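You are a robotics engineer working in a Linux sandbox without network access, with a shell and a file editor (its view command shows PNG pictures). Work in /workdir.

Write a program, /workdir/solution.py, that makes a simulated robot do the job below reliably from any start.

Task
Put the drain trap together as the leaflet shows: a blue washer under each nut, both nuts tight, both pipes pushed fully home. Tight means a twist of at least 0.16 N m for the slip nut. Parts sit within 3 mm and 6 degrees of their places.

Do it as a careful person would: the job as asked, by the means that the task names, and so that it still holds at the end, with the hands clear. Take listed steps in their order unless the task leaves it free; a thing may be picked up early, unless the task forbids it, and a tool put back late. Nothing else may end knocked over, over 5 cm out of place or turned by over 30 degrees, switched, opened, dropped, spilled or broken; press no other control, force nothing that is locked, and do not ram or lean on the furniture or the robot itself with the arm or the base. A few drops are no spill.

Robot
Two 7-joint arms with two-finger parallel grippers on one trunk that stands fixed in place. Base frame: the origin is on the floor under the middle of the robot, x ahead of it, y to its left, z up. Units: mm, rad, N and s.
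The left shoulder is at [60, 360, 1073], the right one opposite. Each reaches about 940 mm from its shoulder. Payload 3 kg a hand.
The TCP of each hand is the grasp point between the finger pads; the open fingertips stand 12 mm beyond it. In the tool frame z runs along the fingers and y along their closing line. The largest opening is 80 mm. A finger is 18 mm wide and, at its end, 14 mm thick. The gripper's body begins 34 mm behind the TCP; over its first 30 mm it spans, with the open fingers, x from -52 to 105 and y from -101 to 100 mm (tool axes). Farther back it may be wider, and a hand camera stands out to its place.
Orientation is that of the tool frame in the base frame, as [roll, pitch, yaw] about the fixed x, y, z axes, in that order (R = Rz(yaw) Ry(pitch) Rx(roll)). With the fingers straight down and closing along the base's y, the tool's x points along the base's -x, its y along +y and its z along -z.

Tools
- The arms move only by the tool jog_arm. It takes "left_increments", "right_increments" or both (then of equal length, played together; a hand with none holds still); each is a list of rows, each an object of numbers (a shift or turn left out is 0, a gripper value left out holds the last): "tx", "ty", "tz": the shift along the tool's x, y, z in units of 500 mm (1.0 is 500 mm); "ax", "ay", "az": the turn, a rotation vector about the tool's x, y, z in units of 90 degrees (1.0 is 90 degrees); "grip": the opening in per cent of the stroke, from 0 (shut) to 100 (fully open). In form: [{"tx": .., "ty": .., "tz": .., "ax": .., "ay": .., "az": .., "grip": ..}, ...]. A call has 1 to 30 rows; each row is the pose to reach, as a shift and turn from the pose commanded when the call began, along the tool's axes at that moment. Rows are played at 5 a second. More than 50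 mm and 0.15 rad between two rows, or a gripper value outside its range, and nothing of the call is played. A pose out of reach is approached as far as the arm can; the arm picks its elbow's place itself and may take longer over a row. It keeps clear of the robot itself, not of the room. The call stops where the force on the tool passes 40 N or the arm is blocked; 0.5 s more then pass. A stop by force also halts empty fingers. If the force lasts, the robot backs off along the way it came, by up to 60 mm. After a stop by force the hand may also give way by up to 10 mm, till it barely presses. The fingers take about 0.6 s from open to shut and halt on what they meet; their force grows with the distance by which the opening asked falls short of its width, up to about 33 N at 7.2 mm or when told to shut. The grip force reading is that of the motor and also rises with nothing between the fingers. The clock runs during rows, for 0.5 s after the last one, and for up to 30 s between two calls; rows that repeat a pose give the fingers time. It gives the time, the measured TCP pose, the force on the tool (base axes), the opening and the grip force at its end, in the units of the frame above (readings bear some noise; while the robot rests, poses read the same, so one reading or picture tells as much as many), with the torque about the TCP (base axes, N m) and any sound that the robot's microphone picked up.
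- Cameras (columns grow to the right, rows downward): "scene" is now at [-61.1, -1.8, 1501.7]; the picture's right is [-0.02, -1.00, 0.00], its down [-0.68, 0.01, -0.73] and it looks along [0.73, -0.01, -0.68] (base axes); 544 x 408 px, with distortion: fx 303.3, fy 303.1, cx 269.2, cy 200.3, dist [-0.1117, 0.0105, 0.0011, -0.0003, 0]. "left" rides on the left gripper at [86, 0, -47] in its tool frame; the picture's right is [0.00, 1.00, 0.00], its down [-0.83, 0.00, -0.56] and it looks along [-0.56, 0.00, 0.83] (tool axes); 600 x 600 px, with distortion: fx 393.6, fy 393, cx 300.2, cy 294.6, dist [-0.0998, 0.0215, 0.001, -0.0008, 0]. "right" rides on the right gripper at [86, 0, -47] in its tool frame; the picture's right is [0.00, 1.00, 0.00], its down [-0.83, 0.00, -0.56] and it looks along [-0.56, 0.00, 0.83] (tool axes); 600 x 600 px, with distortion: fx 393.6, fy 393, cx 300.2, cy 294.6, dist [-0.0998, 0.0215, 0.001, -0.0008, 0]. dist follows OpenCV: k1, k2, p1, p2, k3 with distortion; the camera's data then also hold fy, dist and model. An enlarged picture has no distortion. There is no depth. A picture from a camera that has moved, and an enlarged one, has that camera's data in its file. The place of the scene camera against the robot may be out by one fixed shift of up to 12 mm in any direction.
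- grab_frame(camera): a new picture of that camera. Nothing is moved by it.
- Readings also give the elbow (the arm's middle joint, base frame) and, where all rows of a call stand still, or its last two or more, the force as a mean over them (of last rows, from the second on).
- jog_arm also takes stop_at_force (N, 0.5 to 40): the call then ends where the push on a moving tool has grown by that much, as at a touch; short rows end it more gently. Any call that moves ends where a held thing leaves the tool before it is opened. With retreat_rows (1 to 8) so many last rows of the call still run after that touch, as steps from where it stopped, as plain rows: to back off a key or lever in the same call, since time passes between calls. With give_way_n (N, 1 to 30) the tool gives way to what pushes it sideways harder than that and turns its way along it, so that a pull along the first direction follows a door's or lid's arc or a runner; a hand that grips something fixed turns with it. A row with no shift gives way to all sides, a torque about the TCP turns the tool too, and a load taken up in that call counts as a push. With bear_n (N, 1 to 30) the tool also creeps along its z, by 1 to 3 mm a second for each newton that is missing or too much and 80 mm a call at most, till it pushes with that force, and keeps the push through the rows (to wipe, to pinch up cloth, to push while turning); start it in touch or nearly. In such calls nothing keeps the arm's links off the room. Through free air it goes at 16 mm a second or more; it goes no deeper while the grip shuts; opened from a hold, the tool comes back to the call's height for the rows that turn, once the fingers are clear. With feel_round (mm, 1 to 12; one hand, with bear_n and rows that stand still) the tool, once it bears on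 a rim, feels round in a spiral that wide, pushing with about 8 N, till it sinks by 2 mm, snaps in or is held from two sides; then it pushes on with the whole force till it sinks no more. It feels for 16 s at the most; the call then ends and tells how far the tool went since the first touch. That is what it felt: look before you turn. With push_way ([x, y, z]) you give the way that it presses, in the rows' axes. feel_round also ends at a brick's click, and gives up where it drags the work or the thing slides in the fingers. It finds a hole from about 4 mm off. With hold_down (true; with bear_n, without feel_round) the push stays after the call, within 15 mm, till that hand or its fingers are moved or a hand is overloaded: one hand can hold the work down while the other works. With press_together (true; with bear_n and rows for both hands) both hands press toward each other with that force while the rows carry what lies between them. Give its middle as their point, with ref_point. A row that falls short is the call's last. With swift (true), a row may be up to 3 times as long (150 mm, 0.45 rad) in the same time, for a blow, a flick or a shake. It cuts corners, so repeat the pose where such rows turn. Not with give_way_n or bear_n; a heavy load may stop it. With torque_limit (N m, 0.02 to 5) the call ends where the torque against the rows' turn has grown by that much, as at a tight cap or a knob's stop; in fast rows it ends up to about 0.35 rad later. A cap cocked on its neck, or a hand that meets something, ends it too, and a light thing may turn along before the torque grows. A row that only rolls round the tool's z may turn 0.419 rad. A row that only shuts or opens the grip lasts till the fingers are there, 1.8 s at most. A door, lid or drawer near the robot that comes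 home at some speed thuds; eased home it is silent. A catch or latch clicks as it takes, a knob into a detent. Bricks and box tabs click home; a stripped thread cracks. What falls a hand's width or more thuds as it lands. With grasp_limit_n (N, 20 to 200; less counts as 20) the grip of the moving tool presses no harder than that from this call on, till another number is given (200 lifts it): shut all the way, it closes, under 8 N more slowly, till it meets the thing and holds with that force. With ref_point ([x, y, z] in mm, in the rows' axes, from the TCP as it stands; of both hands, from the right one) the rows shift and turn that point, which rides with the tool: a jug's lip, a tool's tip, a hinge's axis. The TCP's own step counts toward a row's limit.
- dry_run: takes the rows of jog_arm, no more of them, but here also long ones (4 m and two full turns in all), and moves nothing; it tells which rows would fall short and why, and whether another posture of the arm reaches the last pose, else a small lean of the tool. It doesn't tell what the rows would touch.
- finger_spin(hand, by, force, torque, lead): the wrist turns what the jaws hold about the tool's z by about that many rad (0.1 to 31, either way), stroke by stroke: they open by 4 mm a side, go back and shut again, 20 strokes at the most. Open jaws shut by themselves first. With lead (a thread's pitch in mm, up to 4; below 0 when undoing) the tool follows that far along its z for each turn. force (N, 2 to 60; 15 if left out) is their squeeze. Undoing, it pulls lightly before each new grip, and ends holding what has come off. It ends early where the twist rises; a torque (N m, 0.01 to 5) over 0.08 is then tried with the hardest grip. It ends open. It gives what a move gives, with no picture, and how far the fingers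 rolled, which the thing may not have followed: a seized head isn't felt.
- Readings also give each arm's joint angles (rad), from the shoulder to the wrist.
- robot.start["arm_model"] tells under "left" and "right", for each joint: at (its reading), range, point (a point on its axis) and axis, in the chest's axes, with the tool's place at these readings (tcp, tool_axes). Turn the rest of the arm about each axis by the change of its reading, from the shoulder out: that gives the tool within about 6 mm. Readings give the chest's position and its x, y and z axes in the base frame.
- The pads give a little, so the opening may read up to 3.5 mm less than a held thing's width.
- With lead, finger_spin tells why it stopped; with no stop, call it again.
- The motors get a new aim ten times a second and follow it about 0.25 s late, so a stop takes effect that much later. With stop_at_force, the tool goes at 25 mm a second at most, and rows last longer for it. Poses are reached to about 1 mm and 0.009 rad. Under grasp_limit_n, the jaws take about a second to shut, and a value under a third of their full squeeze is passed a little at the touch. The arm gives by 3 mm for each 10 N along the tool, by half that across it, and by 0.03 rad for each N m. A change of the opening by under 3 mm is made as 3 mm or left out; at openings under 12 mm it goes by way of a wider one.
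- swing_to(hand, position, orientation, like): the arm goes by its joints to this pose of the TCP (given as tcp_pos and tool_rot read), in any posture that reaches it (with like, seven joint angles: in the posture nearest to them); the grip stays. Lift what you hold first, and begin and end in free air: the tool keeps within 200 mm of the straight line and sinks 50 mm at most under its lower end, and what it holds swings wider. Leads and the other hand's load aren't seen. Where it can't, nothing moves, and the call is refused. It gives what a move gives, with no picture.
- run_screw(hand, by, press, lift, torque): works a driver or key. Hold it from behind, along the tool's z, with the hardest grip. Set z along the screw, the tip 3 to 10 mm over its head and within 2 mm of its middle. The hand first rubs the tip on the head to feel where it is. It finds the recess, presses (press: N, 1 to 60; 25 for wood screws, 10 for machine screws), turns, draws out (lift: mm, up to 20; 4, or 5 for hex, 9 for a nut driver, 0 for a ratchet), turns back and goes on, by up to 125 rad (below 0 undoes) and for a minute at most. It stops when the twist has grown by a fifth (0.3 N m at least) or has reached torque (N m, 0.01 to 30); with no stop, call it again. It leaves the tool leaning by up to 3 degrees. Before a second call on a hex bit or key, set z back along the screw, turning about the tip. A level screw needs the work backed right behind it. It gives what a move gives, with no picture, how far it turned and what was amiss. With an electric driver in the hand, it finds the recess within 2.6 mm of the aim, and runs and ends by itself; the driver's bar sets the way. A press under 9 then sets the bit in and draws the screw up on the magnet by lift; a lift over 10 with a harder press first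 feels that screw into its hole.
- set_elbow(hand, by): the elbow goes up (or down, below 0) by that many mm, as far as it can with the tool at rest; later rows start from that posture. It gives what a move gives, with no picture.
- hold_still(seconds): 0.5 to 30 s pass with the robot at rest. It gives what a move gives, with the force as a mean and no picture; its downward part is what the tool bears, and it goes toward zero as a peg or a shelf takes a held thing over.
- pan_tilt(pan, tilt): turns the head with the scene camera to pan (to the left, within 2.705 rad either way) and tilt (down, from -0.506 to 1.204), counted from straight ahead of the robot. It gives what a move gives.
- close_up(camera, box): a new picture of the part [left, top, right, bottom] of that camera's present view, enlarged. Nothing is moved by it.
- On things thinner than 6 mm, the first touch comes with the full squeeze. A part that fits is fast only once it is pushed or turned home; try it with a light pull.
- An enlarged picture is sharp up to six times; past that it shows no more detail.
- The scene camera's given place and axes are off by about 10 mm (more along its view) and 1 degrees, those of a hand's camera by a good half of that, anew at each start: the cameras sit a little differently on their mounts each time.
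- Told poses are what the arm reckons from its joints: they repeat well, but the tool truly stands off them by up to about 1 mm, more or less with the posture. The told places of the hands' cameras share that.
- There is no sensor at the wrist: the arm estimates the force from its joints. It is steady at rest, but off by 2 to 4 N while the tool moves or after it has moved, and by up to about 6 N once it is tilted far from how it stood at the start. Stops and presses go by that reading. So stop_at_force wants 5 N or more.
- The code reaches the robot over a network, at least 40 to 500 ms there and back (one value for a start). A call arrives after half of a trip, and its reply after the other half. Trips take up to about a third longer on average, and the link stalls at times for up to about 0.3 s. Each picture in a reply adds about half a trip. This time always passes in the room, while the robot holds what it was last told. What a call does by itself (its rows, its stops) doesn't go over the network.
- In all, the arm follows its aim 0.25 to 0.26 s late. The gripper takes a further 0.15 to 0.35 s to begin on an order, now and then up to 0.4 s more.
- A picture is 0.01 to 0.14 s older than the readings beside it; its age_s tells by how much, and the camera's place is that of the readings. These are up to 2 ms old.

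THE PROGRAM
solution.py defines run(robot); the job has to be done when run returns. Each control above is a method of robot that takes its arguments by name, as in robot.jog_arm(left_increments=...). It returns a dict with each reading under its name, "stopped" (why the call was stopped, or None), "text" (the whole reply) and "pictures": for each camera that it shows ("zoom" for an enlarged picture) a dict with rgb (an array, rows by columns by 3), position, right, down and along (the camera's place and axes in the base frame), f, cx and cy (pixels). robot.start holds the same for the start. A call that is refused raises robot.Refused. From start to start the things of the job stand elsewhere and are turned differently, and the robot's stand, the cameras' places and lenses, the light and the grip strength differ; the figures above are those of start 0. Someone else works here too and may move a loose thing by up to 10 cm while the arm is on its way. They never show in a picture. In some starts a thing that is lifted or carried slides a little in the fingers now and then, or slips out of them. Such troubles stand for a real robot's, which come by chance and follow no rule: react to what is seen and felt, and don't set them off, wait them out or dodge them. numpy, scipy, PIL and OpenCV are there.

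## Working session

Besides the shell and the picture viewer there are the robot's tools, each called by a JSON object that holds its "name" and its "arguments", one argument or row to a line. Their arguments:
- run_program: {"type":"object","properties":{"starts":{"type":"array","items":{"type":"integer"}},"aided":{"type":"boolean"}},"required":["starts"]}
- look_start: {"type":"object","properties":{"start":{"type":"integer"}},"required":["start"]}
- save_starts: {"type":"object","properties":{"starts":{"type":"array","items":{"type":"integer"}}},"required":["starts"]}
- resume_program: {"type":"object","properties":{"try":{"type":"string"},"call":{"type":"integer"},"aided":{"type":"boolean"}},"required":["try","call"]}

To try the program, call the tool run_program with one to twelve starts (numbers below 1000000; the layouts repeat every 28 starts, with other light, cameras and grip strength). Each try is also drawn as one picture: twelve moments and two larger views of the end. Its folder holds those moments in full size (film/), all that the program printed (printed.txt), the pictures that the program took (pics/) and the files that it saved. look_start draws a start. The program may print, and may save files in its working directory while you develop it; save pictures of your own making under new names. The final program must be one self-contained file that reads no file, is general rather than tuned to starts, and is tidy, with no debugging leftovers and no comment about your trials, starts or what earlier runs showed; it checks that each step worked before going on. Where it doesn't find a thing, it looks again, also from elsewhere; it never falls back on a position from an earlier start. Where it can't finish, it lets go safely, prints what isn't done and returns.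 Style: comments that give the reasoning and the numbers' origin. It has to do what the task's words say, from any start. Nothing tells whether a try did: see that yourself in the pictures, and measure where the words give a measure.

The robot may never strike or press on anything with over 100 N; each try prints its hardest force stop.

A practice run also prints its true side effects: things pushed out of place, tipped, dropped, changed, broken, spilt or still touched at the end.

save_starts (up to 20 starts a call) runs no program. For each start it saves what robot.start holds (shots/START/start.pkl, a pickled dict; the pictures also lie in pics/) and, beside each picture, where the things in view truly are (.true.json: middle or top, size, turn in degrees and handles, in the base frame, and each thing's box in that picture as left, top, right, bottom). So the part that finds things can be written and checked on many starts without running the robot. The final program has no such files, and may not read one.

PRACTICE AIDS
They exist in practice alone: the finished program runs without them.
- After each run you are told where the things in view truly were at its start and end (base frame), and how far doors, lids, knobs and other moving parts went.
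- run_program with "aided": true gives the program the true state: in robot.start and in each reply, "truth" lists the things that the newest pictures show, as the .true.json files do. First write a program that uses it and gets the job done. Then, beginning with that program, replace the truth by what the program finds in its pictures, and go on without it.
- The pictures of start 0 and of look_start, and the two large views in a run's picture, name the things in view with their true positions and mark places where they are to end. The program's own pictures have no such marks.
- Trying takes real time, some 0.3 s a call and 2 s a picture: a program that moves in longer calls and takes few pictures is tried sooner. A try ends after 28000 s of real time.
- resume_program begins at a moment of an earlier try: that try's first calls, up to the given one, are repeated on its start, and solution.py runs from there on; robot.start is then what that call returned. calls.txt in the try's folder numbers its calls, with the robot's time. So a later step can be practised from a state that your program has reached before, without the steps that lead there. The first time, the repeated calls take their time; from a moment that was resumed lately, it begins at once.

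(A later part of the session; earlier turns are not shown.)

```bash
cd /workdir/dev; cat p1_core.py p2_parts.py
```

```text
"""Put the drain trap together in the leaflet's order: blue washers, nuts, tailpiece, elbow, red washer.

The hand cameras are calibrated on the fingers that they see. The bend and the
parts are found by fitting edge models to pictures from several places. A part
is measured again before it is grasped, in the fingers, together with its mouth,
and after it is let go. When a check fails, the hands let go, the loose parts
are looked for anew, and the step is repeated.
"""

import collections
import copy
import functools
import itertools

import cv2
import numpy as np
from scipy.spatial.transform import Rotation

# ---------------------------------------------------------------------------
# Poses: 4 x 4 matrices, in mm
# ---------------------------------------------------------------------------

X, Y, Z = np.eye(3)
HANDS = ("left", "right")


def first_item(entry):
    return entry[0]


def unit(v):
    return v / np.maximum(np.linalg.norm(v, axis=-1, keepdims=True), 1e-9)


def rotation(vector):
    return cv2.Rodrigues(np.array(vector, float))[0]


def about(axis, degrees):
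    return rotation(np.asarray(axis) * np.radians(degrees))


def rotation_vector(matrix):
    return Rotation.from_matrix(matrix[:3, :3]).as_rotvec()


def angle(a, b):
    """Degrees between two unit vectors."""
    return np.degrees(np.arccos(np.clip(a @ b, -1, 1)))


def bringing(a, b):
    """The smallest rotation that takes the unit vector a to b."""
    axis = np.cross(a, b)
    if np.linalg.norm(axis) < 1e-9:
        axis = np.cross(a, [0.6, 0.8, 0])
    return about(unit(axis), angle(a, b))


def pose(position=(0, 0, 0), axes=np.eye(3)):
    matrix = np.eye(4)
    matrix[:3, :3], matrix[:3, 3] = axes, position
    return matrix


def inverse(frame):
    return pose(-frame[:3, 3] @ frame[:3, :3], frame[:3, :3].T)


def carry(frame, points):
    """Points given in a frame, expressed in that frame's parent."""
    return np.asarray(points, float) @ frame[:3, :3].T + frame[:3, 3]


def carry_each(frames, points):
    frames = np.asarray(frames)
    return points @ frames[:, :3, :3].transpose(0, 2, 1) + frames[:, None, :3, 3]


def shifted(frame, shift):
    return pose(frame[:3, 3] + shift, frame[:3, :3])


def turned(frame, turn, pivot):
    return pose(pivot + turn @ (frame[:3, 3] - pivot), turn @ frame[:3, :3])


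def gap(a, b):
    """How far two poses are apart: mm and degrees."""
    return (np.linalg.norm(a[:3, 3] - b[:3, 3]),
            np.degrees(np.linalg.norm(rotation_vector(inverse(a) @ b))))


def spokes(count):
    t = (np.arange(count) + 0.5) * 2 * np.pi / count
    return np.c_[np.cos(t), np.sin(t), 0 * t]


def grid(*ranges):
    return np.stack(np.meshgrid(*ranges, indexing="ij"), -1).reshape(-1, len(ranges)).astype(float)


def span(half, step):
    return np.arange(-round(half / step), round(half / step) + 1) * float(step)


# ---------------------------------------------------------------------------
# Pictures, and fitting edge models to them
# ---------------------------------------------------------------------------

# Colour mixes in which an edge is looked for. Wood is poor in blue, so white
# plastic stands out best in the blue channel alone.
LIGHT, WHITE, BLUE, RED = [0.33, 0.34, 0.33], [0, 0, 1], [-0.7, 0, 0.7], [0.7, -1, 0]
ANY = [0, 0, 0]  # any change of colour, where the background is unknown


class View:
    """One picture with its camera's pose and lens."""

    def __init__(self, picture, frame):
        self.rgb = cv2.GaussianBlur(picture["rgb"].astype(np.float32), (0, 0), 0.7)
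        self.frame = frame
        self.focal = np.array([picture["f"], picture.get("fy", picture["f"])])
        self.centre = np.array([picture["cx"], picture["cy"]])
        self.dist = np.array(picture.get("dist", np.zeros(5)), float)
        self.hidden = np.zeros(self.rgb.shape[:2], np.uint8)

    @property
    def eye(self):
        return self.frame[:3, 3]

    def project(self, points):
        q = (points - self.eye) @ self.frame[:3, :3]
        depth = np.maximum(q[..., 2], 1.0)
        x, y = np.clip(q[..., 0] / depth, -3, 3), np.clip(q[..., 1] / depth, -3, 3)
        k1, k2, p1, p2, k3 = self.dist
        r = x * x + y * y
        return np.stack([x * k + 2 * p1 * x * y + p2 * (r + 2 * x * x),
                         y * k + 2 * p2 * x * y + p1 * (r + 2 * y * y)], -1) * self.focal + self.centre

    def rays(self, pixels):
        flat = (np.asarray(pixels, float).reshape(-1, 1, 2) - self.centre) / self.focal
        flat = cv2.undistortPoints(flat, np.eye(3), self.dist)[:, 0]
        return unit(np.c_[flat, np.ones(len(flat))]) @ self.frame[:3, :3].T

    def sample(self, pixels, image=None):
        pixels = pixels.astype(np.float32)
        return cv2.remap(self.rgb if image is None else image, pixels[..., 0], pixels[..., 1],
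                         cv2.INTER_LINEAR, borderMode=cv2.BORDER_REPLICATE)

    def shows(self, pixels):
        size = np.array(self.hidden.shape[::-1])
        at = np.clip(np.round(pixels), 0, size - 1).astype(int)
        inside = ((pixels > 3) & (pixels < size - 4)).all(-1)
        return inside & (self.hidden[at[..., 1], at[..., 0]] == 0)

    def hide(self, corners):
        """Leave what lies behind a convex body out of later fits."""
        hull = cv2.convexHull(np.round(self.project(corners)).astype(np.int32))
        cv2.fillConvexPoly(self.hidden, hull, 1)
        cv2.polylines(self.hidden, [hull], True, 1, 5)


def edge(points, tangents, rising, mix):
    """Edge samples as rows of: point, tangent, the way in which the mix rises, the mix."""
    return np.stack(np.broadcast_arrays(points, tangents, rising, np.array(mix, float)), 1)


def placed(edges, frame):
    return np.concatenate([carry(frame, edges[:, :1]), edges[:, 1:3] @ frame[:3, :3].T, edges[:, 3:]], 1)


def drawn(view, frame, edges):
    """Where edge samples fall in a picture, and their normals there."""
    at, along, up = (view.project(carry(frame, edges[:, 0] + 0.1 * d))
                     for d in (0, edges[:, 1], edges[:, 2]))
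    normal = unit((along - at)[:, ::-1] * [1, -1])
    return at, normal * np.where(((up - at) * normal).sum(1) < 0, -1, 1)[:, None]


def steepness(change, mix):
    """How well a change of colour suits an edge. In shade or before the leaflet, white may be the darker side."""
    mixed, plain = (change * mix).sum(-1), np.linalg.norm(change, axis=-1) / 1.73
    return np.where((mix == WHITE).all(-1), np.maximum(mixed, plain / 2), np.where(mix.any(-1), mixed, plain))


def snap(view, at, normal, mix, reach):
    """The offset (px) of the best edge along each normal, and whether there is one."""
    t = np.arange(-reach - 1, reach + 1.1, 0.5)
    profile = view.sample(at[:, None] + t[:, None] * normal[:, None])
    slope, t = steepness(profile[:, 2:] - profile[:, :-2], mix[:, None]), t[2:-2]
    before, peak, after = slope[:, :-2], slope[:, 1:-1], slope[:, 2:]
    merit = np.sqrt(np.maximum(peak, 0)) * (peak >= before) * (peak >= after)
    best = np.arange(len(at)), np.argmax(merit * np.exp(-0.5 * (t / reach) ** 2), 1)
    a, b, c = before[best], peak[best], after[best]
    offset = t[best[1]] + np.clip(0.25 * (a - c) / np.minimum(a - 2 * b + c, -1e-6), -0.5, 0.5)
    return offset, merit[best] ** 2 > 2.5  # grey levels a pixel: above the smoothed grain


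def fit(views, model, frame, loose, reaches=(6, 4, 2.5, 1.5), pivot=(0, 0, 0)):
    """Refine a pose so that the model's edges lie on those of the pictures.

    model(eye) gives the edges seen from a point of its own frame. loose is how
    far the first pose may be out: mm along and degrees about its three axes.
    Returns the pose and the share of the visible samples that lie on an edge.
    """
    scale = np.r_[loose[:3], np.radians(loose[3:])]

    def moved(x):
        x = x * scale
        return frame @ shifted(turned(np.eye(4), rotation(x[3:]), np.array(pivot)), x[:3])

    def misses(x):
        there = moved(x)
        return np.concatenate([((view.project(carry(there, points)) - found) * normal).sum(1)
                               for view, points, found, normal in matches])

    x = np.zeros(6)
    for reach in reaches:
        now, matches, visible = moved(x), [], 0
        for view in views:
            edges = model(carry(inverse(now), view.eye))
            at, normal = drawn(view, now, edges)
            seen = view.shows(at)
            if seen.sum() < max(10, 0.3 * len(at)):
                continue
            offset, good = snap(view, at, normal, edges[:, 3], reach)
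            good &= seen
            visible += seen.sum()
            matches.append((view, edges[good, 0], (at + offset[:, None] * normal)[good], normal[good]))
        if sum(len(match[1]) for match in matches) < 10:
            return frame, 0.0
        for _ in range(3):
            miss = misses(x)
            slopes = np.stack([(misses(x + 1e-3 * e) - miss) / 1e-3 for e in np.eye(6)], 1)
            # Cauchy weights drop wrong matches; a match counts as good to a pixel.
            weighted = slopes / (1 + (3 * miss / reach) ** 2)[:, None]
            x = x - np.linalg.solve(weighted.T @ slopes + np.eye(6), weighted.T @ miss + x)
    # From near by, the models' own doubt of half a millimetre is more than the pictures'.
    nearest = min(np.linalg.norm(view.eye - carry(frame, pivot)) / view.focal[0] for view in views)
    return moved(x), (abs(misses(x)) < max(0.8, 0.5 / nearest)).sum() / visible


def search(view, model, frames, shifts, width=2.0):
    """Coarse match: the best of some poses, each tried with every shift (base axes)."""
    smooth = cv2.GaussianBlur(view.rgb, (0, 0), width / 2)
    best, most = frames[0], -np.inf
    for frame in frames:
        edges = model(carry(inverse(frame), view.eye))[::2]
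        if not len(edges):
            continue
        step = width * drawn(view, frame, edges)[1]
        at = view.project(carry(frame, edges[:, 0]) + shifts[:, None])
        change = view.sample(at + step, smooth) - view.sample(at - step, smooth)
        # The cap keeps a few harsh edges from outvoting many fair ones.
        scores = (np.tanh(steepness(change, edges[:, 3]) / 20) * view.shows(at)).mean(1)
        if scores.max() > most:
            best, most = shifted(frame, shifts[scores.argmax()]), scores.max()
    return best


# ---------------------------------------------------------------------------
# The hand as its own camera sees it
# ---------------------------------------------------------------------------

# Straight edges of a finger, measured from hand pictures: from, to (tool x,
# distance out from the pad's face, tool z), samples, and for the borders of the
# black pad the way in which the picture gets lighter.
FINGER_EDGES = [
    ((8.89, 9.31, -4.07), (8.64, 9.38, 9.43), 14, (0, 1, 0)),
    ((7.46, 7.94, -5.43), (-8.58, 8.10, -5.27), 12, (0, 1, 0)),
    ((-9.09, 7.47, -4.91), (-8.90, 0.54, -4.81), 7, (-1, 0, 0)),
    ((6.89, 8.33, 11.71), (6.44, 0.49, 11.87), 8, (0, 0, 1)),
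    ((-9.17, 8.61, -6.48), (-10.63, 17.69, -21.98), 20, None),
    ((8.77, 14.30, -4.18), (8.60, 14.25, 9.35), 10, None),
    ((8.66, 7.76, -4.88), (8.68, 0.52, -4.86), 5, None),
]


def finger_edges(opening):
    rows = []
    for mirror in ([1, 1, 1], [1, -1, 1]):
        for a, b, count, lighter in FINGER_EDGES:
            a, b = (np.array([a, b]) + Y * opening / 2) * mirror
            points = a + (b - a) * ((np.arange(count) + 0.5) / count)[:, None]
            rows.append(edge(points, unit(b - a), np.multiply(lighter or Y, mirror),
                             LIGHT if lighter else ANY))
    return np.concatenate(rows)


def told_frame(picture):
    axes = np.c_[picture["right"], picture["down"], picture["along"]]
    return pose(picture["position"], Rotation.from_matrix(axes).as_matrix())


def find_mount(pictures, told, opening):
    """The camera's true pose in the tool frame, from where it sees the fingers."""
    views = [View(picture, told) for picture in pictures]
    edges = finger_edges(opening)
    # In the mean of the pictures the fingers stay sharp while the background fades.
    mean = View(dict(pictures[0], rgb=np.mean([p["rgb"] for p in pictures], 0)), told)
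    # The mount is out by some 4 mm across the view and 7 mm along it; cover over three times that.
    shifts = grid(span(13, 1), span(13, 1), span(26, 2)) @ told[:3, :3].T
    first = search(mean, lambda eye: edges, [pose()], shifts, 3.0)
    seen, share = fit(views, lambda eye: edges, first, [5, 5, 5, 0.8, 0.8, 0.8])
    return inverse(seen) @ told, share


def hide_fingers(view, tool, opening):
    pad = grid([-9, 9], [0, 14.5], [-5.5, 12])
    shank = np.r_[grid([-9, 9], [8, 16], [-5]), grid([-11, 11], [17, 27], [-22, -34])]
    for mirror in ([1, 1, 1], [1, -1, 1]):
        for piece in (pad, shank):
            view.hide(carry(tool, (piece + Y * opening / 2) * mirror))
    view.hide(carry(tool, grid([-20, 20], span(100, 20), [-34, -50])))


# ---------------------------------------------------------------------------
# The parts. All sizes were measured in enlarged hand pictures. A part's frame
# lies in the middle of the face that is lowest in the finished trap, z up.
# ---------------------------------------------------------------------------


def beyond(*excesses):
    """The distance to a body, from how far points lie beyond its faces; below 0 inside."""
    return np.sqrt(sum(np.maximum(e, 0) ** 2 for e in excesses)) + np.minimum(np.maximum.reduce(excesses), 0)


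def cylinder_distance(points, radius, low, high):
    x, y, z = np.moveaxis(points, -1, 0)
    return beyond(np.sqrt(x * x + y * y) - radius, np.maximum(low - z, z - high))


def box_distance(points, low, high):
    return beyond(*(np.maximum(a - p, p - b) for p, a, b in zip(np.moveaxis(points, -1, 0), low, high)))


def flanks(eye, middles, ways, radius, mix):
    """The two lines along which the sight grazes a tube."""
    toward = eye - middles
    toward = toward - (toward * ways).sum(-1, keepdims=True) * ways
    near = np.minimum(radius / np.maximum(np.linalg.norm(toward, axis=1, keepdims=True), 1e-6), 1)
    toward = unit(toward)
    outs = [near * toward + side * np.sqrt(1 - near ** 2) * np.cross(ways, toward) for side in (1, -1)]
    return np.concatenate([edge(middles + radius * out, ways, -out, mix)[near[:, 0] < 1] for out in outs])


def unhidden(edges, eye, solid):
    """The edge samples that the part itself doesn't cover."""
    steps = np.arange(1.0, 130, 1.5)[:, None]
    return edges[~solid(edges[:, :1] + steps * unit(eye - edges[:, :1])).any(1)]


class Round:
    """A part turned about z. Its walls are lists of (radius, height), bottom to top.

    creases are the heights of inner ridges that show against the part itself,
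    unseen those of ridges that never show.
    """

    symmetric = True

    def __init__(self, name, mix, outer, inner, creases=(), unseen=(), width=None):
        self.name, self.mix, self.creases, self.unseen = name, mix, creases, unseen
        self.outer, self.inner = np.array(outer, float), np.array(inner, float)
        self.radius, self.height = self.outer[:, 0].max(), self.outer[-1, 1]
        self.width = width or 2 * self.radius  # where the pads take it
        self.bore = self.inner[-1, 0]
        self.middle = Z * (self.outer[0, 1] + self.height) / 2
        self.swap = pose(self.height * Z, about(X, 180))  # the other way up, in the same place
        self.skin = np.concatenate([self.radius * spokes(12) + Z * z
                                    for z in np.linspace(0, self.height, 2 + int(self.height / 25))])

    def solid(self, points):
        r, z = np.hypot(points[..., 0], points[..., 1]), points[..., 2]
        return ((r < np.interp(z, self.outer[:, 1], self.outer[:, 0], left=0, right=0) - 0.1)
                & (r > np.interp(z, self.inner[:, 1], self.inner[:, 0]) + 0.1))

    def distance(self, points):
        return cylinder_distance(points, max(self.radius, self.width / 2), self.outer[0, 1], self.height)

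    def edges(self, eye):
        section = np.r_[self.outer, self.inner[::-1]]
        sides = np.roll(section, -1, 0) - section
        normals = unit(sides[:, ::-1] * [1, -1])
        out, rows = spokes(72), []
        around = np.cross(Z, out)
        for i, (r, z) in enumerate(section):
            a, b = normals[i - 1], normals[i]
            if a[0] * b[1] - a[1] * b[0] > 0 and z not in self.unseen:  # only a ridge can be part of the outline
                points = r * out + z * Z
                a, b = a[0] * out + a[1] * Z, b[0] * out + b[1] * Z
                faces_a, faces_b = (((eye - points) * n).sum(1) > 0 for n in (a, b))
                rows.append(edge(points, around, -a - b, self.mix)[faces_a != faces_b])
                if i >= len(self.outer) and z in self.creases:  # a bore is darker than its rim
                    rows.append(edge(points, around, out, LIGHT)[faces_a & faces_b])
            if sides[i, 0] == 0 and sides[i, 1] > 8:
                heights = np.arange(z + 2, z + sides[i, 1] - 1, 3)
                rows.append(flanks(eye, heights[:, None] * Z, Z, r, self.mix))
        return unhidden(np.concatenate(rows), eye, self.solid)


class Elbow:
    """The outlet elbow: up along z, round a quarter circle, then out along x."""

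    name, mix, symmetric = "outlet elbow", WHITE, False
    radius, width, bore = 19.0, 38.0, 17.0
    rise, sweep, length = 62.0, 35.0, 95.0  # straight leg, radius of the curve, reach of the outlet
    level = rise + sweep
    height = level + radius
    middle, outlet = np.array([30.0, 0, 70]), np.array([length, 0, level])

    def __init__(self):
        t = np.linspace(0, np.pi / 2, 15)[:, None]
        leg, outlet = np.arange(5, self.rise, 3), np.arange(self.sweep + 3, self.length - 1, 3)
        self.line = np.r_[leg[:, None] * Z,
                          self.sweep * ((1 - np.cos(t)) * X + np.sin(t) * Z) + self.rise * Z,
                          outlet[:, None] * X + self.level * Z]
        self.ways = np.r_[[Z] * len(leg), np.sin(t) * X + np.cos(t) * Z, [X] * len(outlet)]
        # The two ends differ only in the chamfer, which makes the leg a little longer.
        self.ends = [(Round("end", WHITE, [(rim, 0), (self.radius, 3), (self.radius, 6)],
                            [(self.bore, 0), (self.bore, 6)], creases=(0,), unseen=(6,)), frame)
                     for rim, frame in ((PIPE_END, pose()), (self.radius, pose(self.outlet, about(Y, -90))))]
        self.swap = pose([self.level, 0, self.level], about(unit(X - Z), 180))  # takes each end to the other's place
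        self.skin = np.concatenate([carry(pose(self.line[i] - 5 * Z * (i == 0), bringing(Z, self.ways[i])),
                                          self.radius * spokes(8))
                                    for i in np.linspace(0, len(self.line) - 1, 8).astype(int)])

    def distance(self, points):
        x, y, z = points[..., 0], points[..., 1], points[..., 2]
        curve = np.hypot(np.hypot(x - self.sweep, z - self.rise) - self.sweep, y) - self.radius
        outlet = np.stack([z - self.level, y, x], -1)
        return np.minimum.reduce([cylinder_distance(points, self.radius, 0, self.rise + 1),
                                  np.where((x < self.sweep) & (z > self.rise), curve, np.inf),
                                  cylinder_distance(outlet, self.radius, self.sweep - 1, self.length)])

    def solid(self, points):
        return self.distance(points) < -0.1

    def edges(self, eye):
        rows = [placed(end.edges(carry(inverse(frame), eye)), frame) for end, frame in self.ends]
        rows.append(flanks(eye, self.line, self.ways, self.radius, WHITE))
        return unhidden(np.concatenate(rows), eye, self.solid)


PIPE_END = 17.6  # the radius of the pipes' chamfered ends
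BLUE_WASHER = Round("blue washer", BLUE, [(22, 0), (22.85, 2), (22.85, 6), (22, 8)], [(20, 0), (20, 8)], width=46)
RED_WASHER = Round("red washer", RED, [(14.8, 0), (16, 3), (16, 9), (22, 9), (22, 13)],
                   [(12.9, 0), (12.9, 13)], creases=(0, 13))
NUT = Round("slip nut", WHITE, [(28.6, 0), (28.6, 18), (27.3, 19.5)],
            [(26, 0), (26, 16), (20, 16), (21, 19.5)], creases=(19.5,), width=60)  # over its ribs
TAILPIECE = Round("tailpiece", WHITE, [(17.6, 0), (18.9, 3), (18.9, 105), (22, 105), (22, 108)],
                  [(17, 0), (17.15, 108)], creases=(108,), width=38)
ELBOW = Elbow()
PIPES = {"low": ELBOW, "high": TAILPIECE}
# A mouth of the bend, with its frame in the rim: the washer's recess, then the socket.
MOUTH = Round("mouth", WHITE, [(21, -75), (21, -32), (24, -32), (24, -16), (25.3, -16), (25.3, -1.5), (25, 0)],
              [(17, -75), (17, -30), (19.5, -30), (19.5, -3), (23.45, -3), (23.45, 0)],
              creases=(-30, -3, 0), unseen=(-75, -32, -16))

RECESS, SOCKET = 3.0, 30.4    # under the rim: the washer's seat and the pipe's stop
SPIGOT = 9.0                  # the red washer's length under its flange
MOUTH_SPACING = 90.0
MOUTH_HEIGHTS = {"low": 118.0, "high": 148.0}  # over the board
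BOARD_THICKNESS = 18.0
CRADLE_HEIGHT = 80.0          # the bend stands loose in a wooden cradle
RAIL_HEIGHT = 8.0             # the blue washers are laid out on rails
PEG_HEIGHT = 32.0             # a peg on each side of the bend can hold a pipe upright
NUT_RESTS, NUT_SEATS = 4.0, 11.0  # its foot under the rim: set on the thread, and screwed home
NUT_TURNS = 3                 # from the one to the other
# How far over its seat a part's lower face is level with the top of what it goes onto.
ENTRY = {BLUE_WASHER: RECESS, NUT: NUT_SEATS - RECESS + BLUE_WASHER.height, RED_WASHER: SPIGOT,
         TAILPIECE: SOCKET - NUT_SEATS + NUT.height, ELBOW: SOCKET - NUT_SEATS + NUT.height}
```

```bash
cd /workdir/dev; cat p3_find.py
```

```text
# ---------------------------------------------------------------------------
# Finding things. Cheap cues give guesses; the edge models then have to confirm
# a guess from two places, which also rules out the drawings on the leaflet.
# ---------------------------------------------------------------------------

CONFIRMED = 0.5  # share of a model's samples on an edge; chance gives about 0.25


def colour_mask(view, mix):
    """Colour ratios, so that brightness doesn't matter. Wood has green/red 0.65, blue/red 0.4."""
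    r, g, b = np.moveaxis(view.rgb + 4, 2, 0)
    if mix == BLUE:
        mask = (b > 1.2 * r) & (b > 1.08 * g) & (b - r > 10)
    elif mix == RED:
        mask = (g < 0.48 * r) & (b > 0.68 * g) & (r > 50)
    else:
        mask = (b > 0.62 * r) & (b < 1.25 * r) & (g < 1.08 * r) & (b > 1.25 * np.median(b))
    return (mask & (view.hidden == 0)).astype(np.uint8)


def circle_from(view, outline):
    """The direction, angular radius and two possible axes of a circle with this outline, or None."""
    rays = view.rays(outline)
    axes = bringing(Z, unit(rays.mean(0)))
    flat = rays @ axes
    flat = 1000 * flat[:, :2] / flat[:, 2:]
    middle, sizes, degrees = cv2.fitEllipse(flat.astype(np.float32))
    if not min(sizes) > 0.25 * max(sizes):
        return None
    ways = about(Z, degrees)
    if abs(np.linalg.norm((flat - middle) @ ways[:2, :2] / sizes * 2, axis=1) - 1).mean() > 0.05:
        return None
    ray = axes @ unit(np.r_[middle, 1000])
    aslant, short = min(sizes) / max(sizes), axes @ ways[:, np.argmin(sizes)]
    return ray, max(sizes) / 2000, [s * np.sqrt(1 - aslant ** 2) * short - aslant * ray for s in (1, -1)]


def holes(view):
    """Round holes in white things. Light and shade vary, so many thresholds are tried."""
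    found = []
    for level in range(240, 40, -12):
        outlines, family = cv2.findContours((view.rgb[..., 2] > level).astype(np.uint8),
                                            cv2.RETR_CCOMP, cv2.CHAIN_APPROX_NONE)
        for i, outline in enumerate(outlines):
            circle = family[0, i, 3] >= 0 and len(outline) > 45 and circle_from(view, outline)
            if circle and not any(np.linalg.norm(circle[0] - ray) + abs(circle[1] - size) < 0.2 * size
                                  for ray, size, _ in found):
                found.append(circle)
    return found


def discs(view, mix):
    """Round patches of a colour."""
    mask = cv2.morphologyEx(colour_mask(view, mix), cv2.MORPH_CLOSE, np.ones((5, 5), np.uint8))
    hulls = [cv2.convexHull(outline) for outline in
             cv2.findContours(mask, cv2.RETR_EXTERNAL, cv2.CHAIN_APPROX_NONE)[0] if len(outline) > 45]
    return list(filter(None, (circle_from(view, hull) for hull in hulls if len(hull) > 7)))


def confirm(views, model, frame, pivot):
    """How well the two best views bear a pose out, and the pose that they give together."""
    shares = [fit([view], model, frame, [2, 2, 2, 3, 3, 3], (5, 2.5, 1.5), pivot)[1] for view in views]
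    order = np.argsort(shares)[::-1]
    good = [views[i] for i in order if shares[i] > CONFIRMED]
    if len(good) < 2:
        return 0.0, frame
    return shares[order[0]] + shares[order[1]], fit(good, model, frame, [4, 4, 4, 6, 6, 6], (5, 4), pivot)[0]


def mouth_frame(which):
    """A mouth in the bench frame: origin on the board under the bend, y toward the high mouth."""
    return pose([0, MOUTH_SPACING / 2 * (1 if which == "high" else -1), MOUTH_HEIGHTS[which]])


def both_mouths(eye):
    rows = []
    for which in MOUTH_HEIGHTS:
        place = mouth_frame(which)[:3, 3]
        rows.append(MOUTH.edges(eye - place))
        rows[-1][:, 0] += place
    return np.concatenate(rows)


def find_bench(views):
    """The bench frame from a pair of mouths at the right spacing and heights, or None."""
    rims = []
    for view in views:
        for ray, size, axes in holes(view):
            if max(axis[2] for axis in axes) > 0.9:
                first = pose(view.eye + ray * MOUTH.inner[0, 0] / size + RECESS * Z)
                frame, share = fit([view], MOUTH.edges, first, [15, 15, 15, 0, 0, 0])
                if share > 0.8 * CONFIRMED:
                    rims.append((share, frame[:3, 3]))
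    rims = [rim for _, rim in sorted(rims, key=lambda entry: -entry[0])]
    step, tried, best = MOUTH_HEIGHTS["high"] - MOUTH_HEIGHTS["low"], [], (0.0, None)
    for high in rims:
        for low in rims:
            dx, dy, dz = high - low
            origin = (high + low) / 2 - Z * np.mean(list(MOUTH_HEIGHTS.values()))
            if (abs(np.hypot(dx, dy) - MOUTH_SPACING) < 8 and abs(dz - step) < 10
                    and all(np.linalg.norm(origin - other) > 3 for other in tried)):
                tried.append(origin)
                frame = pose(origin, rotation(Z * np.arctan2(-dx, dy)))
                frame = fit(views, both_mouths, frame, [4, 4, 4, 0, 0, 4], (6, 4, 3))[0]
                best = max(best, (confirm(views, both_mouths, frame, 133 * Z)[0], frame), key=first_item)
    return best[1]


# Where loose parts are looked for, in the bench frame: the board and as far round it as the arms reach.
SEARCH_LOW, SEARCH_HIGH = np.array([-330, -560]), np.array([210, 560])


def rests(kind, frame, scene, doubt):
    """Whether a part so placed would lie on something, neither in the air nor sunk in."""
    skin = carry(frame, kind.skin)
    place = carry(inverse(scene.bench), skin[0])[:2]
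    floor, trap = scene.over_floor(skin).min(), scene.from_trap(skin).min()
    on_the_floor = abs(floor) < doubt and trap > -doubt
    steep = abs(frame[2, 2]) < 0.7  # only a mouth can hold it so
    on_the_trap = trap < doubt and floor > (CRADLE_HEIGHT if steep else -doubt)
    return (on_the_floor or on_the_trap) and (place > SEARCH_LOW).all() and (place < SEARCH_HIGH).all()


def round_guesses(kind, view, circles):
    """Poses, either way up, for a part whose hole (white ones) or outline (washers) was seen."""
    radius, level = {NUT: (20.5, 18.5), TAILPIECE: (17.15, 108), RED_WASHER: (22, 11), BLUE_WASHER: (23, 4)}[kind]
    for ray, size, axes in circles:
        seen = view.eye + ray * radius / size
        axes = [Z, -Z] + [side * axis for axis in axes for side in (1, -1) if axis[2] < 0.98 and kind is not TAILPIECE]
        for axis in axes:
            if axis[2] > 0 or kind is not BLUE_WASHER:  # which is alike on both sides
                yield pose(seen - level * axis, bringing(Z, axis))


def pipe_guesses(kind, views, scene, ups):
    """Poses of a pipe with one of some directions up, likeliest first: its core is white, and its sides aren't."""
    cell, found = 4, []
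    xs, ys = (np.arange(a, b, cell) for a, b in zip(SEARCH_LOW, SEARCH_HIGH))
    masks = [colour_mask(view, WHITE).astype(np.float32) for view in views]

    @functools.cache
    def whiteness(level, room):
        """How well the views agree that a level's cells are white, where they have room from trap and leaflet."""
        points, white, seen = carry(scene.bench, grid(xs, ys, [level])).reshape(len(xs), len(ys), 3), 0, 0
        for view, mask in zip(views, masks):
            at = view.project(points)
            white, seen = white + view.sample(at, mask) * view.shows(at), seen + view.shows(at)
        return cv2.blur((white / np.maximum(seen, 2)) ** 2 * (scene.distance(points, scene.loose) > room), (5, 5))

    def mean_whiteness(points, room=-np.inf):
        """Of some points, for each cell that they can be shifted to."""
        return sum(np.roll(whiteness(2 * cell * round(k / 2), room), (-round(i), -round(j)), (0, 1))
                   for i, j, k in points / cell) / len(points)

    line = ELBOW.line[2::4] if kind is ELBOW else np.arange(12, 100, 12)[:, None] * Z
    for up, floor in itertools.product(ups, (0, -BOARD_THICKNESS, PEG_HEIGHT)):
        stance, peaks = turned(pose(-kind.middle), bringing(up, Z), 0 * Z), []
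        stance = shifted(stance, Z * (floor - carry(stance, kind.skin)[:, 2].min()))
        core = carry(stance, line)
        sides = (core[::2, None] + 32 * spokes(8)).reshape(-1, 3)
        sides = sides[Part(kind, stance).distance(sides) > 8]
        for yaw in range(0, 360, 10):
            match = mean_whiteness(core @ about(Z, yaw).T, 0) - mean_whiteness(sides @ about(Z, yaw).T)
            i, j = np.unravel_index(match.argmax(), match.shape)
            peaks.append((match.max(), scene.bench @ pose([xs[i], ys[j], 0], about(Z, yaw)) @ stance))
        found += [peak for i, peak in enumerate(peaks) if peak[0] >= max(0.3, peaks[i - 1][0], peaks[i - 35][0])]
    return [frame for _, frame in sorted(found, key=first_item, reverse=True)]


def find_pipe(kind, views, scene):
    """The score and pose of a lying tailpiece or of the elbow, which mostly stands or lies flat but can rest anyhow."""
    best, anyhow = (0.0, None), [unit(up) for up in grid(*3 * [span(1, 1)]) if up.any()]
    for ups in ([Z], [Y, -Y], anyhow) if kind is ELBOW else ([Y],):
        for guess in pipe_guesses(kind, views, scene, ups)[:12]:
            for loose, reaches in (([6, 6, 6, 8, 8, 8], (9, 7, 5, 4)),  # the wide reach draws in one that is propped up
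                                   ([15, 15, 15, 25, 25, 25], (24, 20, 16, 12, 9, 6, 4))):
                frame, share = fit(views, kind.edges, guess, loose, reaches, kind.middle)
                if share > 0.8 * CONFIRMED and rests(kind, frame, scene, 15):
                    best = max(best, confirm(views, kind.edges, frame, kind.middle), key=first_item)
        if best[0] > 1.55:  # one leg alone gives up to 1.4
            break
    return best


def in_its_mouth(views, scene, kind, which):
    """The score and pose of a pipe that stands in its mouth, where white on white gives no cue."""
    seat, best = scene.seat(kind, which), (0.0, None)
    for view in views:
        frame = search(view, kind.edges, [seat] if kind.symmetric else spun(seat), np.zeros((1, 3)), 5.0)
        model = outline([Part(kind, frame)], scene.fitted)
        frame = fit(views, model, frame, [1, 1, 2, 4, 4, 10], (12, 9, 6, 4), SOCKET * Z)[0]
        best = max(best, confirm(views, model, frame, kind.middle), key=first_item)
        if best[0] or kind.symmetric:
            break
    return best


def lodged(views, scene, kind, which):
    """The score and pose of a ring that has fallen into a mouth, where it stays at any slant, partly hidden."""
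    last, best = scene.stacks[which][-1], (0.0, None)
    top = carry(last.frame, last.kind.height * Z)
    frames = [turned(pose(top - kind.middle), about(Z, heading) @ about(Y, slant), top)
              for heading, slant in grid(range(0, 360, 20), range(20, 100 if kind is BLUE_WASHER else 170, 20))]
    for view in views[-4:]:
        frame = search(view, kind.edges, frames, grid(span(6, 3), span(6, 3), range(0, 30, 3)), 3.0)
        for reaches in ((9, 6), (4, 2.5)):
            model = outline([Part(kind, frame)], scene.fitted)
            frame = fit(views, model, frame, [5, 5, 5, 15, 15, 0], reaches, kind.middle)[0]
        best = max(best, confirm(views, model, frame, kind.middle), key=first_item)
    return best


def convincing(views, scene, part, score):
    """More is asked of a find where a chance match is likely."""
    if part.kind in PIPES.values():  # any two straight edges give a third of its outline
        return score > 1.35
    if scene.over_floor(part.middle) > CRADLE_HEIGHT:  # the mouths are full of circles, but in sight of all views
        return fit(views, outline([part], scene.fitted), part.frame, 6 * [1], (2.5, 1.5))[1] > 0.9 * CONFIRMED
    return True


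def find_parts(views, scene, wanted):
    """The loose parts as (kind, pose), at most as many of a kind as the list wanted names."""
    white_holes, found = [holes(view) for view in views], []
    for kind in dict.fromkeys(wanted):
        if kind in PIPES.values():
            found.append((*find_pipe(kind, views, scene), kind))
        for view, circles in zip(views, white_holes) if kind is not ELBOW else ():
            circles = circles if kind.mix == WHITE else discs(view, kind.mix)
            guesses = [fit([view], kind.edges, frame, [15, 15, 15, 8, 8, 0], pivot=kind.middle)
                       for frame in round_guesses(kind, view, circles) if rests(kind, frame, scene, 60)]
            found += [(*confirm(views, kind.edges, frame, kind.middle), kind)
                      for frame, share in guesses if share > CONFIRMED and rests(kind, frame, scene, 15)]
    found += [(*in_its_mouth(views, scene, kind, which), kind) for which, kind in PIPES.items()
              if kind in wanted and scene.stacks[which][-1].kind is NUT]
    found += [(*lodged(views, scene, kind, which), kind) for which in scene.stacks
              for kind in wanted[:1] if kind not in PIPES.values()]  # the one whose turn it is
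    parts = []
    for score, frame, kind in sorted(filter(first_item, found), key=first_item, reverse=True):
        middle = carry(frame, kind.middle)
        if (sum(other is kind for other, _ in parts) < wanted.count(kind)
                and all(np.linalg.norm(other.middle - middle) > 6 for other in scene.fitted if other.kind is kind)
                and all(np.linalg.norm(carry(place, other.middle) - middle) > 25 for other, place in parts)
                and rests(kind, frame, scene, 7) and convincing(views, scene, Part(kind, frame), score)):
            parts.append((kind, frame))
    return parts


def find_in_hand(view, tool, part, scene):
    """The pose and share of a held part, which can slide between the pads and turn about their closing line."""
    model, pivot = outline([part], scene.parts), (inverse(part.frame) @ tool)[:3, 3]
    loose = [2, 2, 2, 4, 4, 0 if part.kind.symmetric else 4]
    frame, share = fit([view], model, part.frame, loose, pivot=pivot)
    # The farther a pose is from the expected one, the better it has to fit; the far ones are tried last.
    for swings, slides, handicap in ((span(27, 9), span(12, 1), 0.03), (span(63, 9), span(24, 1.5), 0.1)):
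        for swing in swings:
            frames = [turned(part.frame, about(tool[:3, 1], swing + more), tool[:3, 3]) for more in span(3, 3)]
            slid = search(view, model, frames, grid(slides, [0], slides) @ tool[:3, :3].T, 3.0)
            slid, seen = fit([view], model, slid, loose, pivot=pivot)
            if seen - handicap > share:
                frame, share = slid, seen - handicap
        if share > 0.7:
            break
    return frame, share
```

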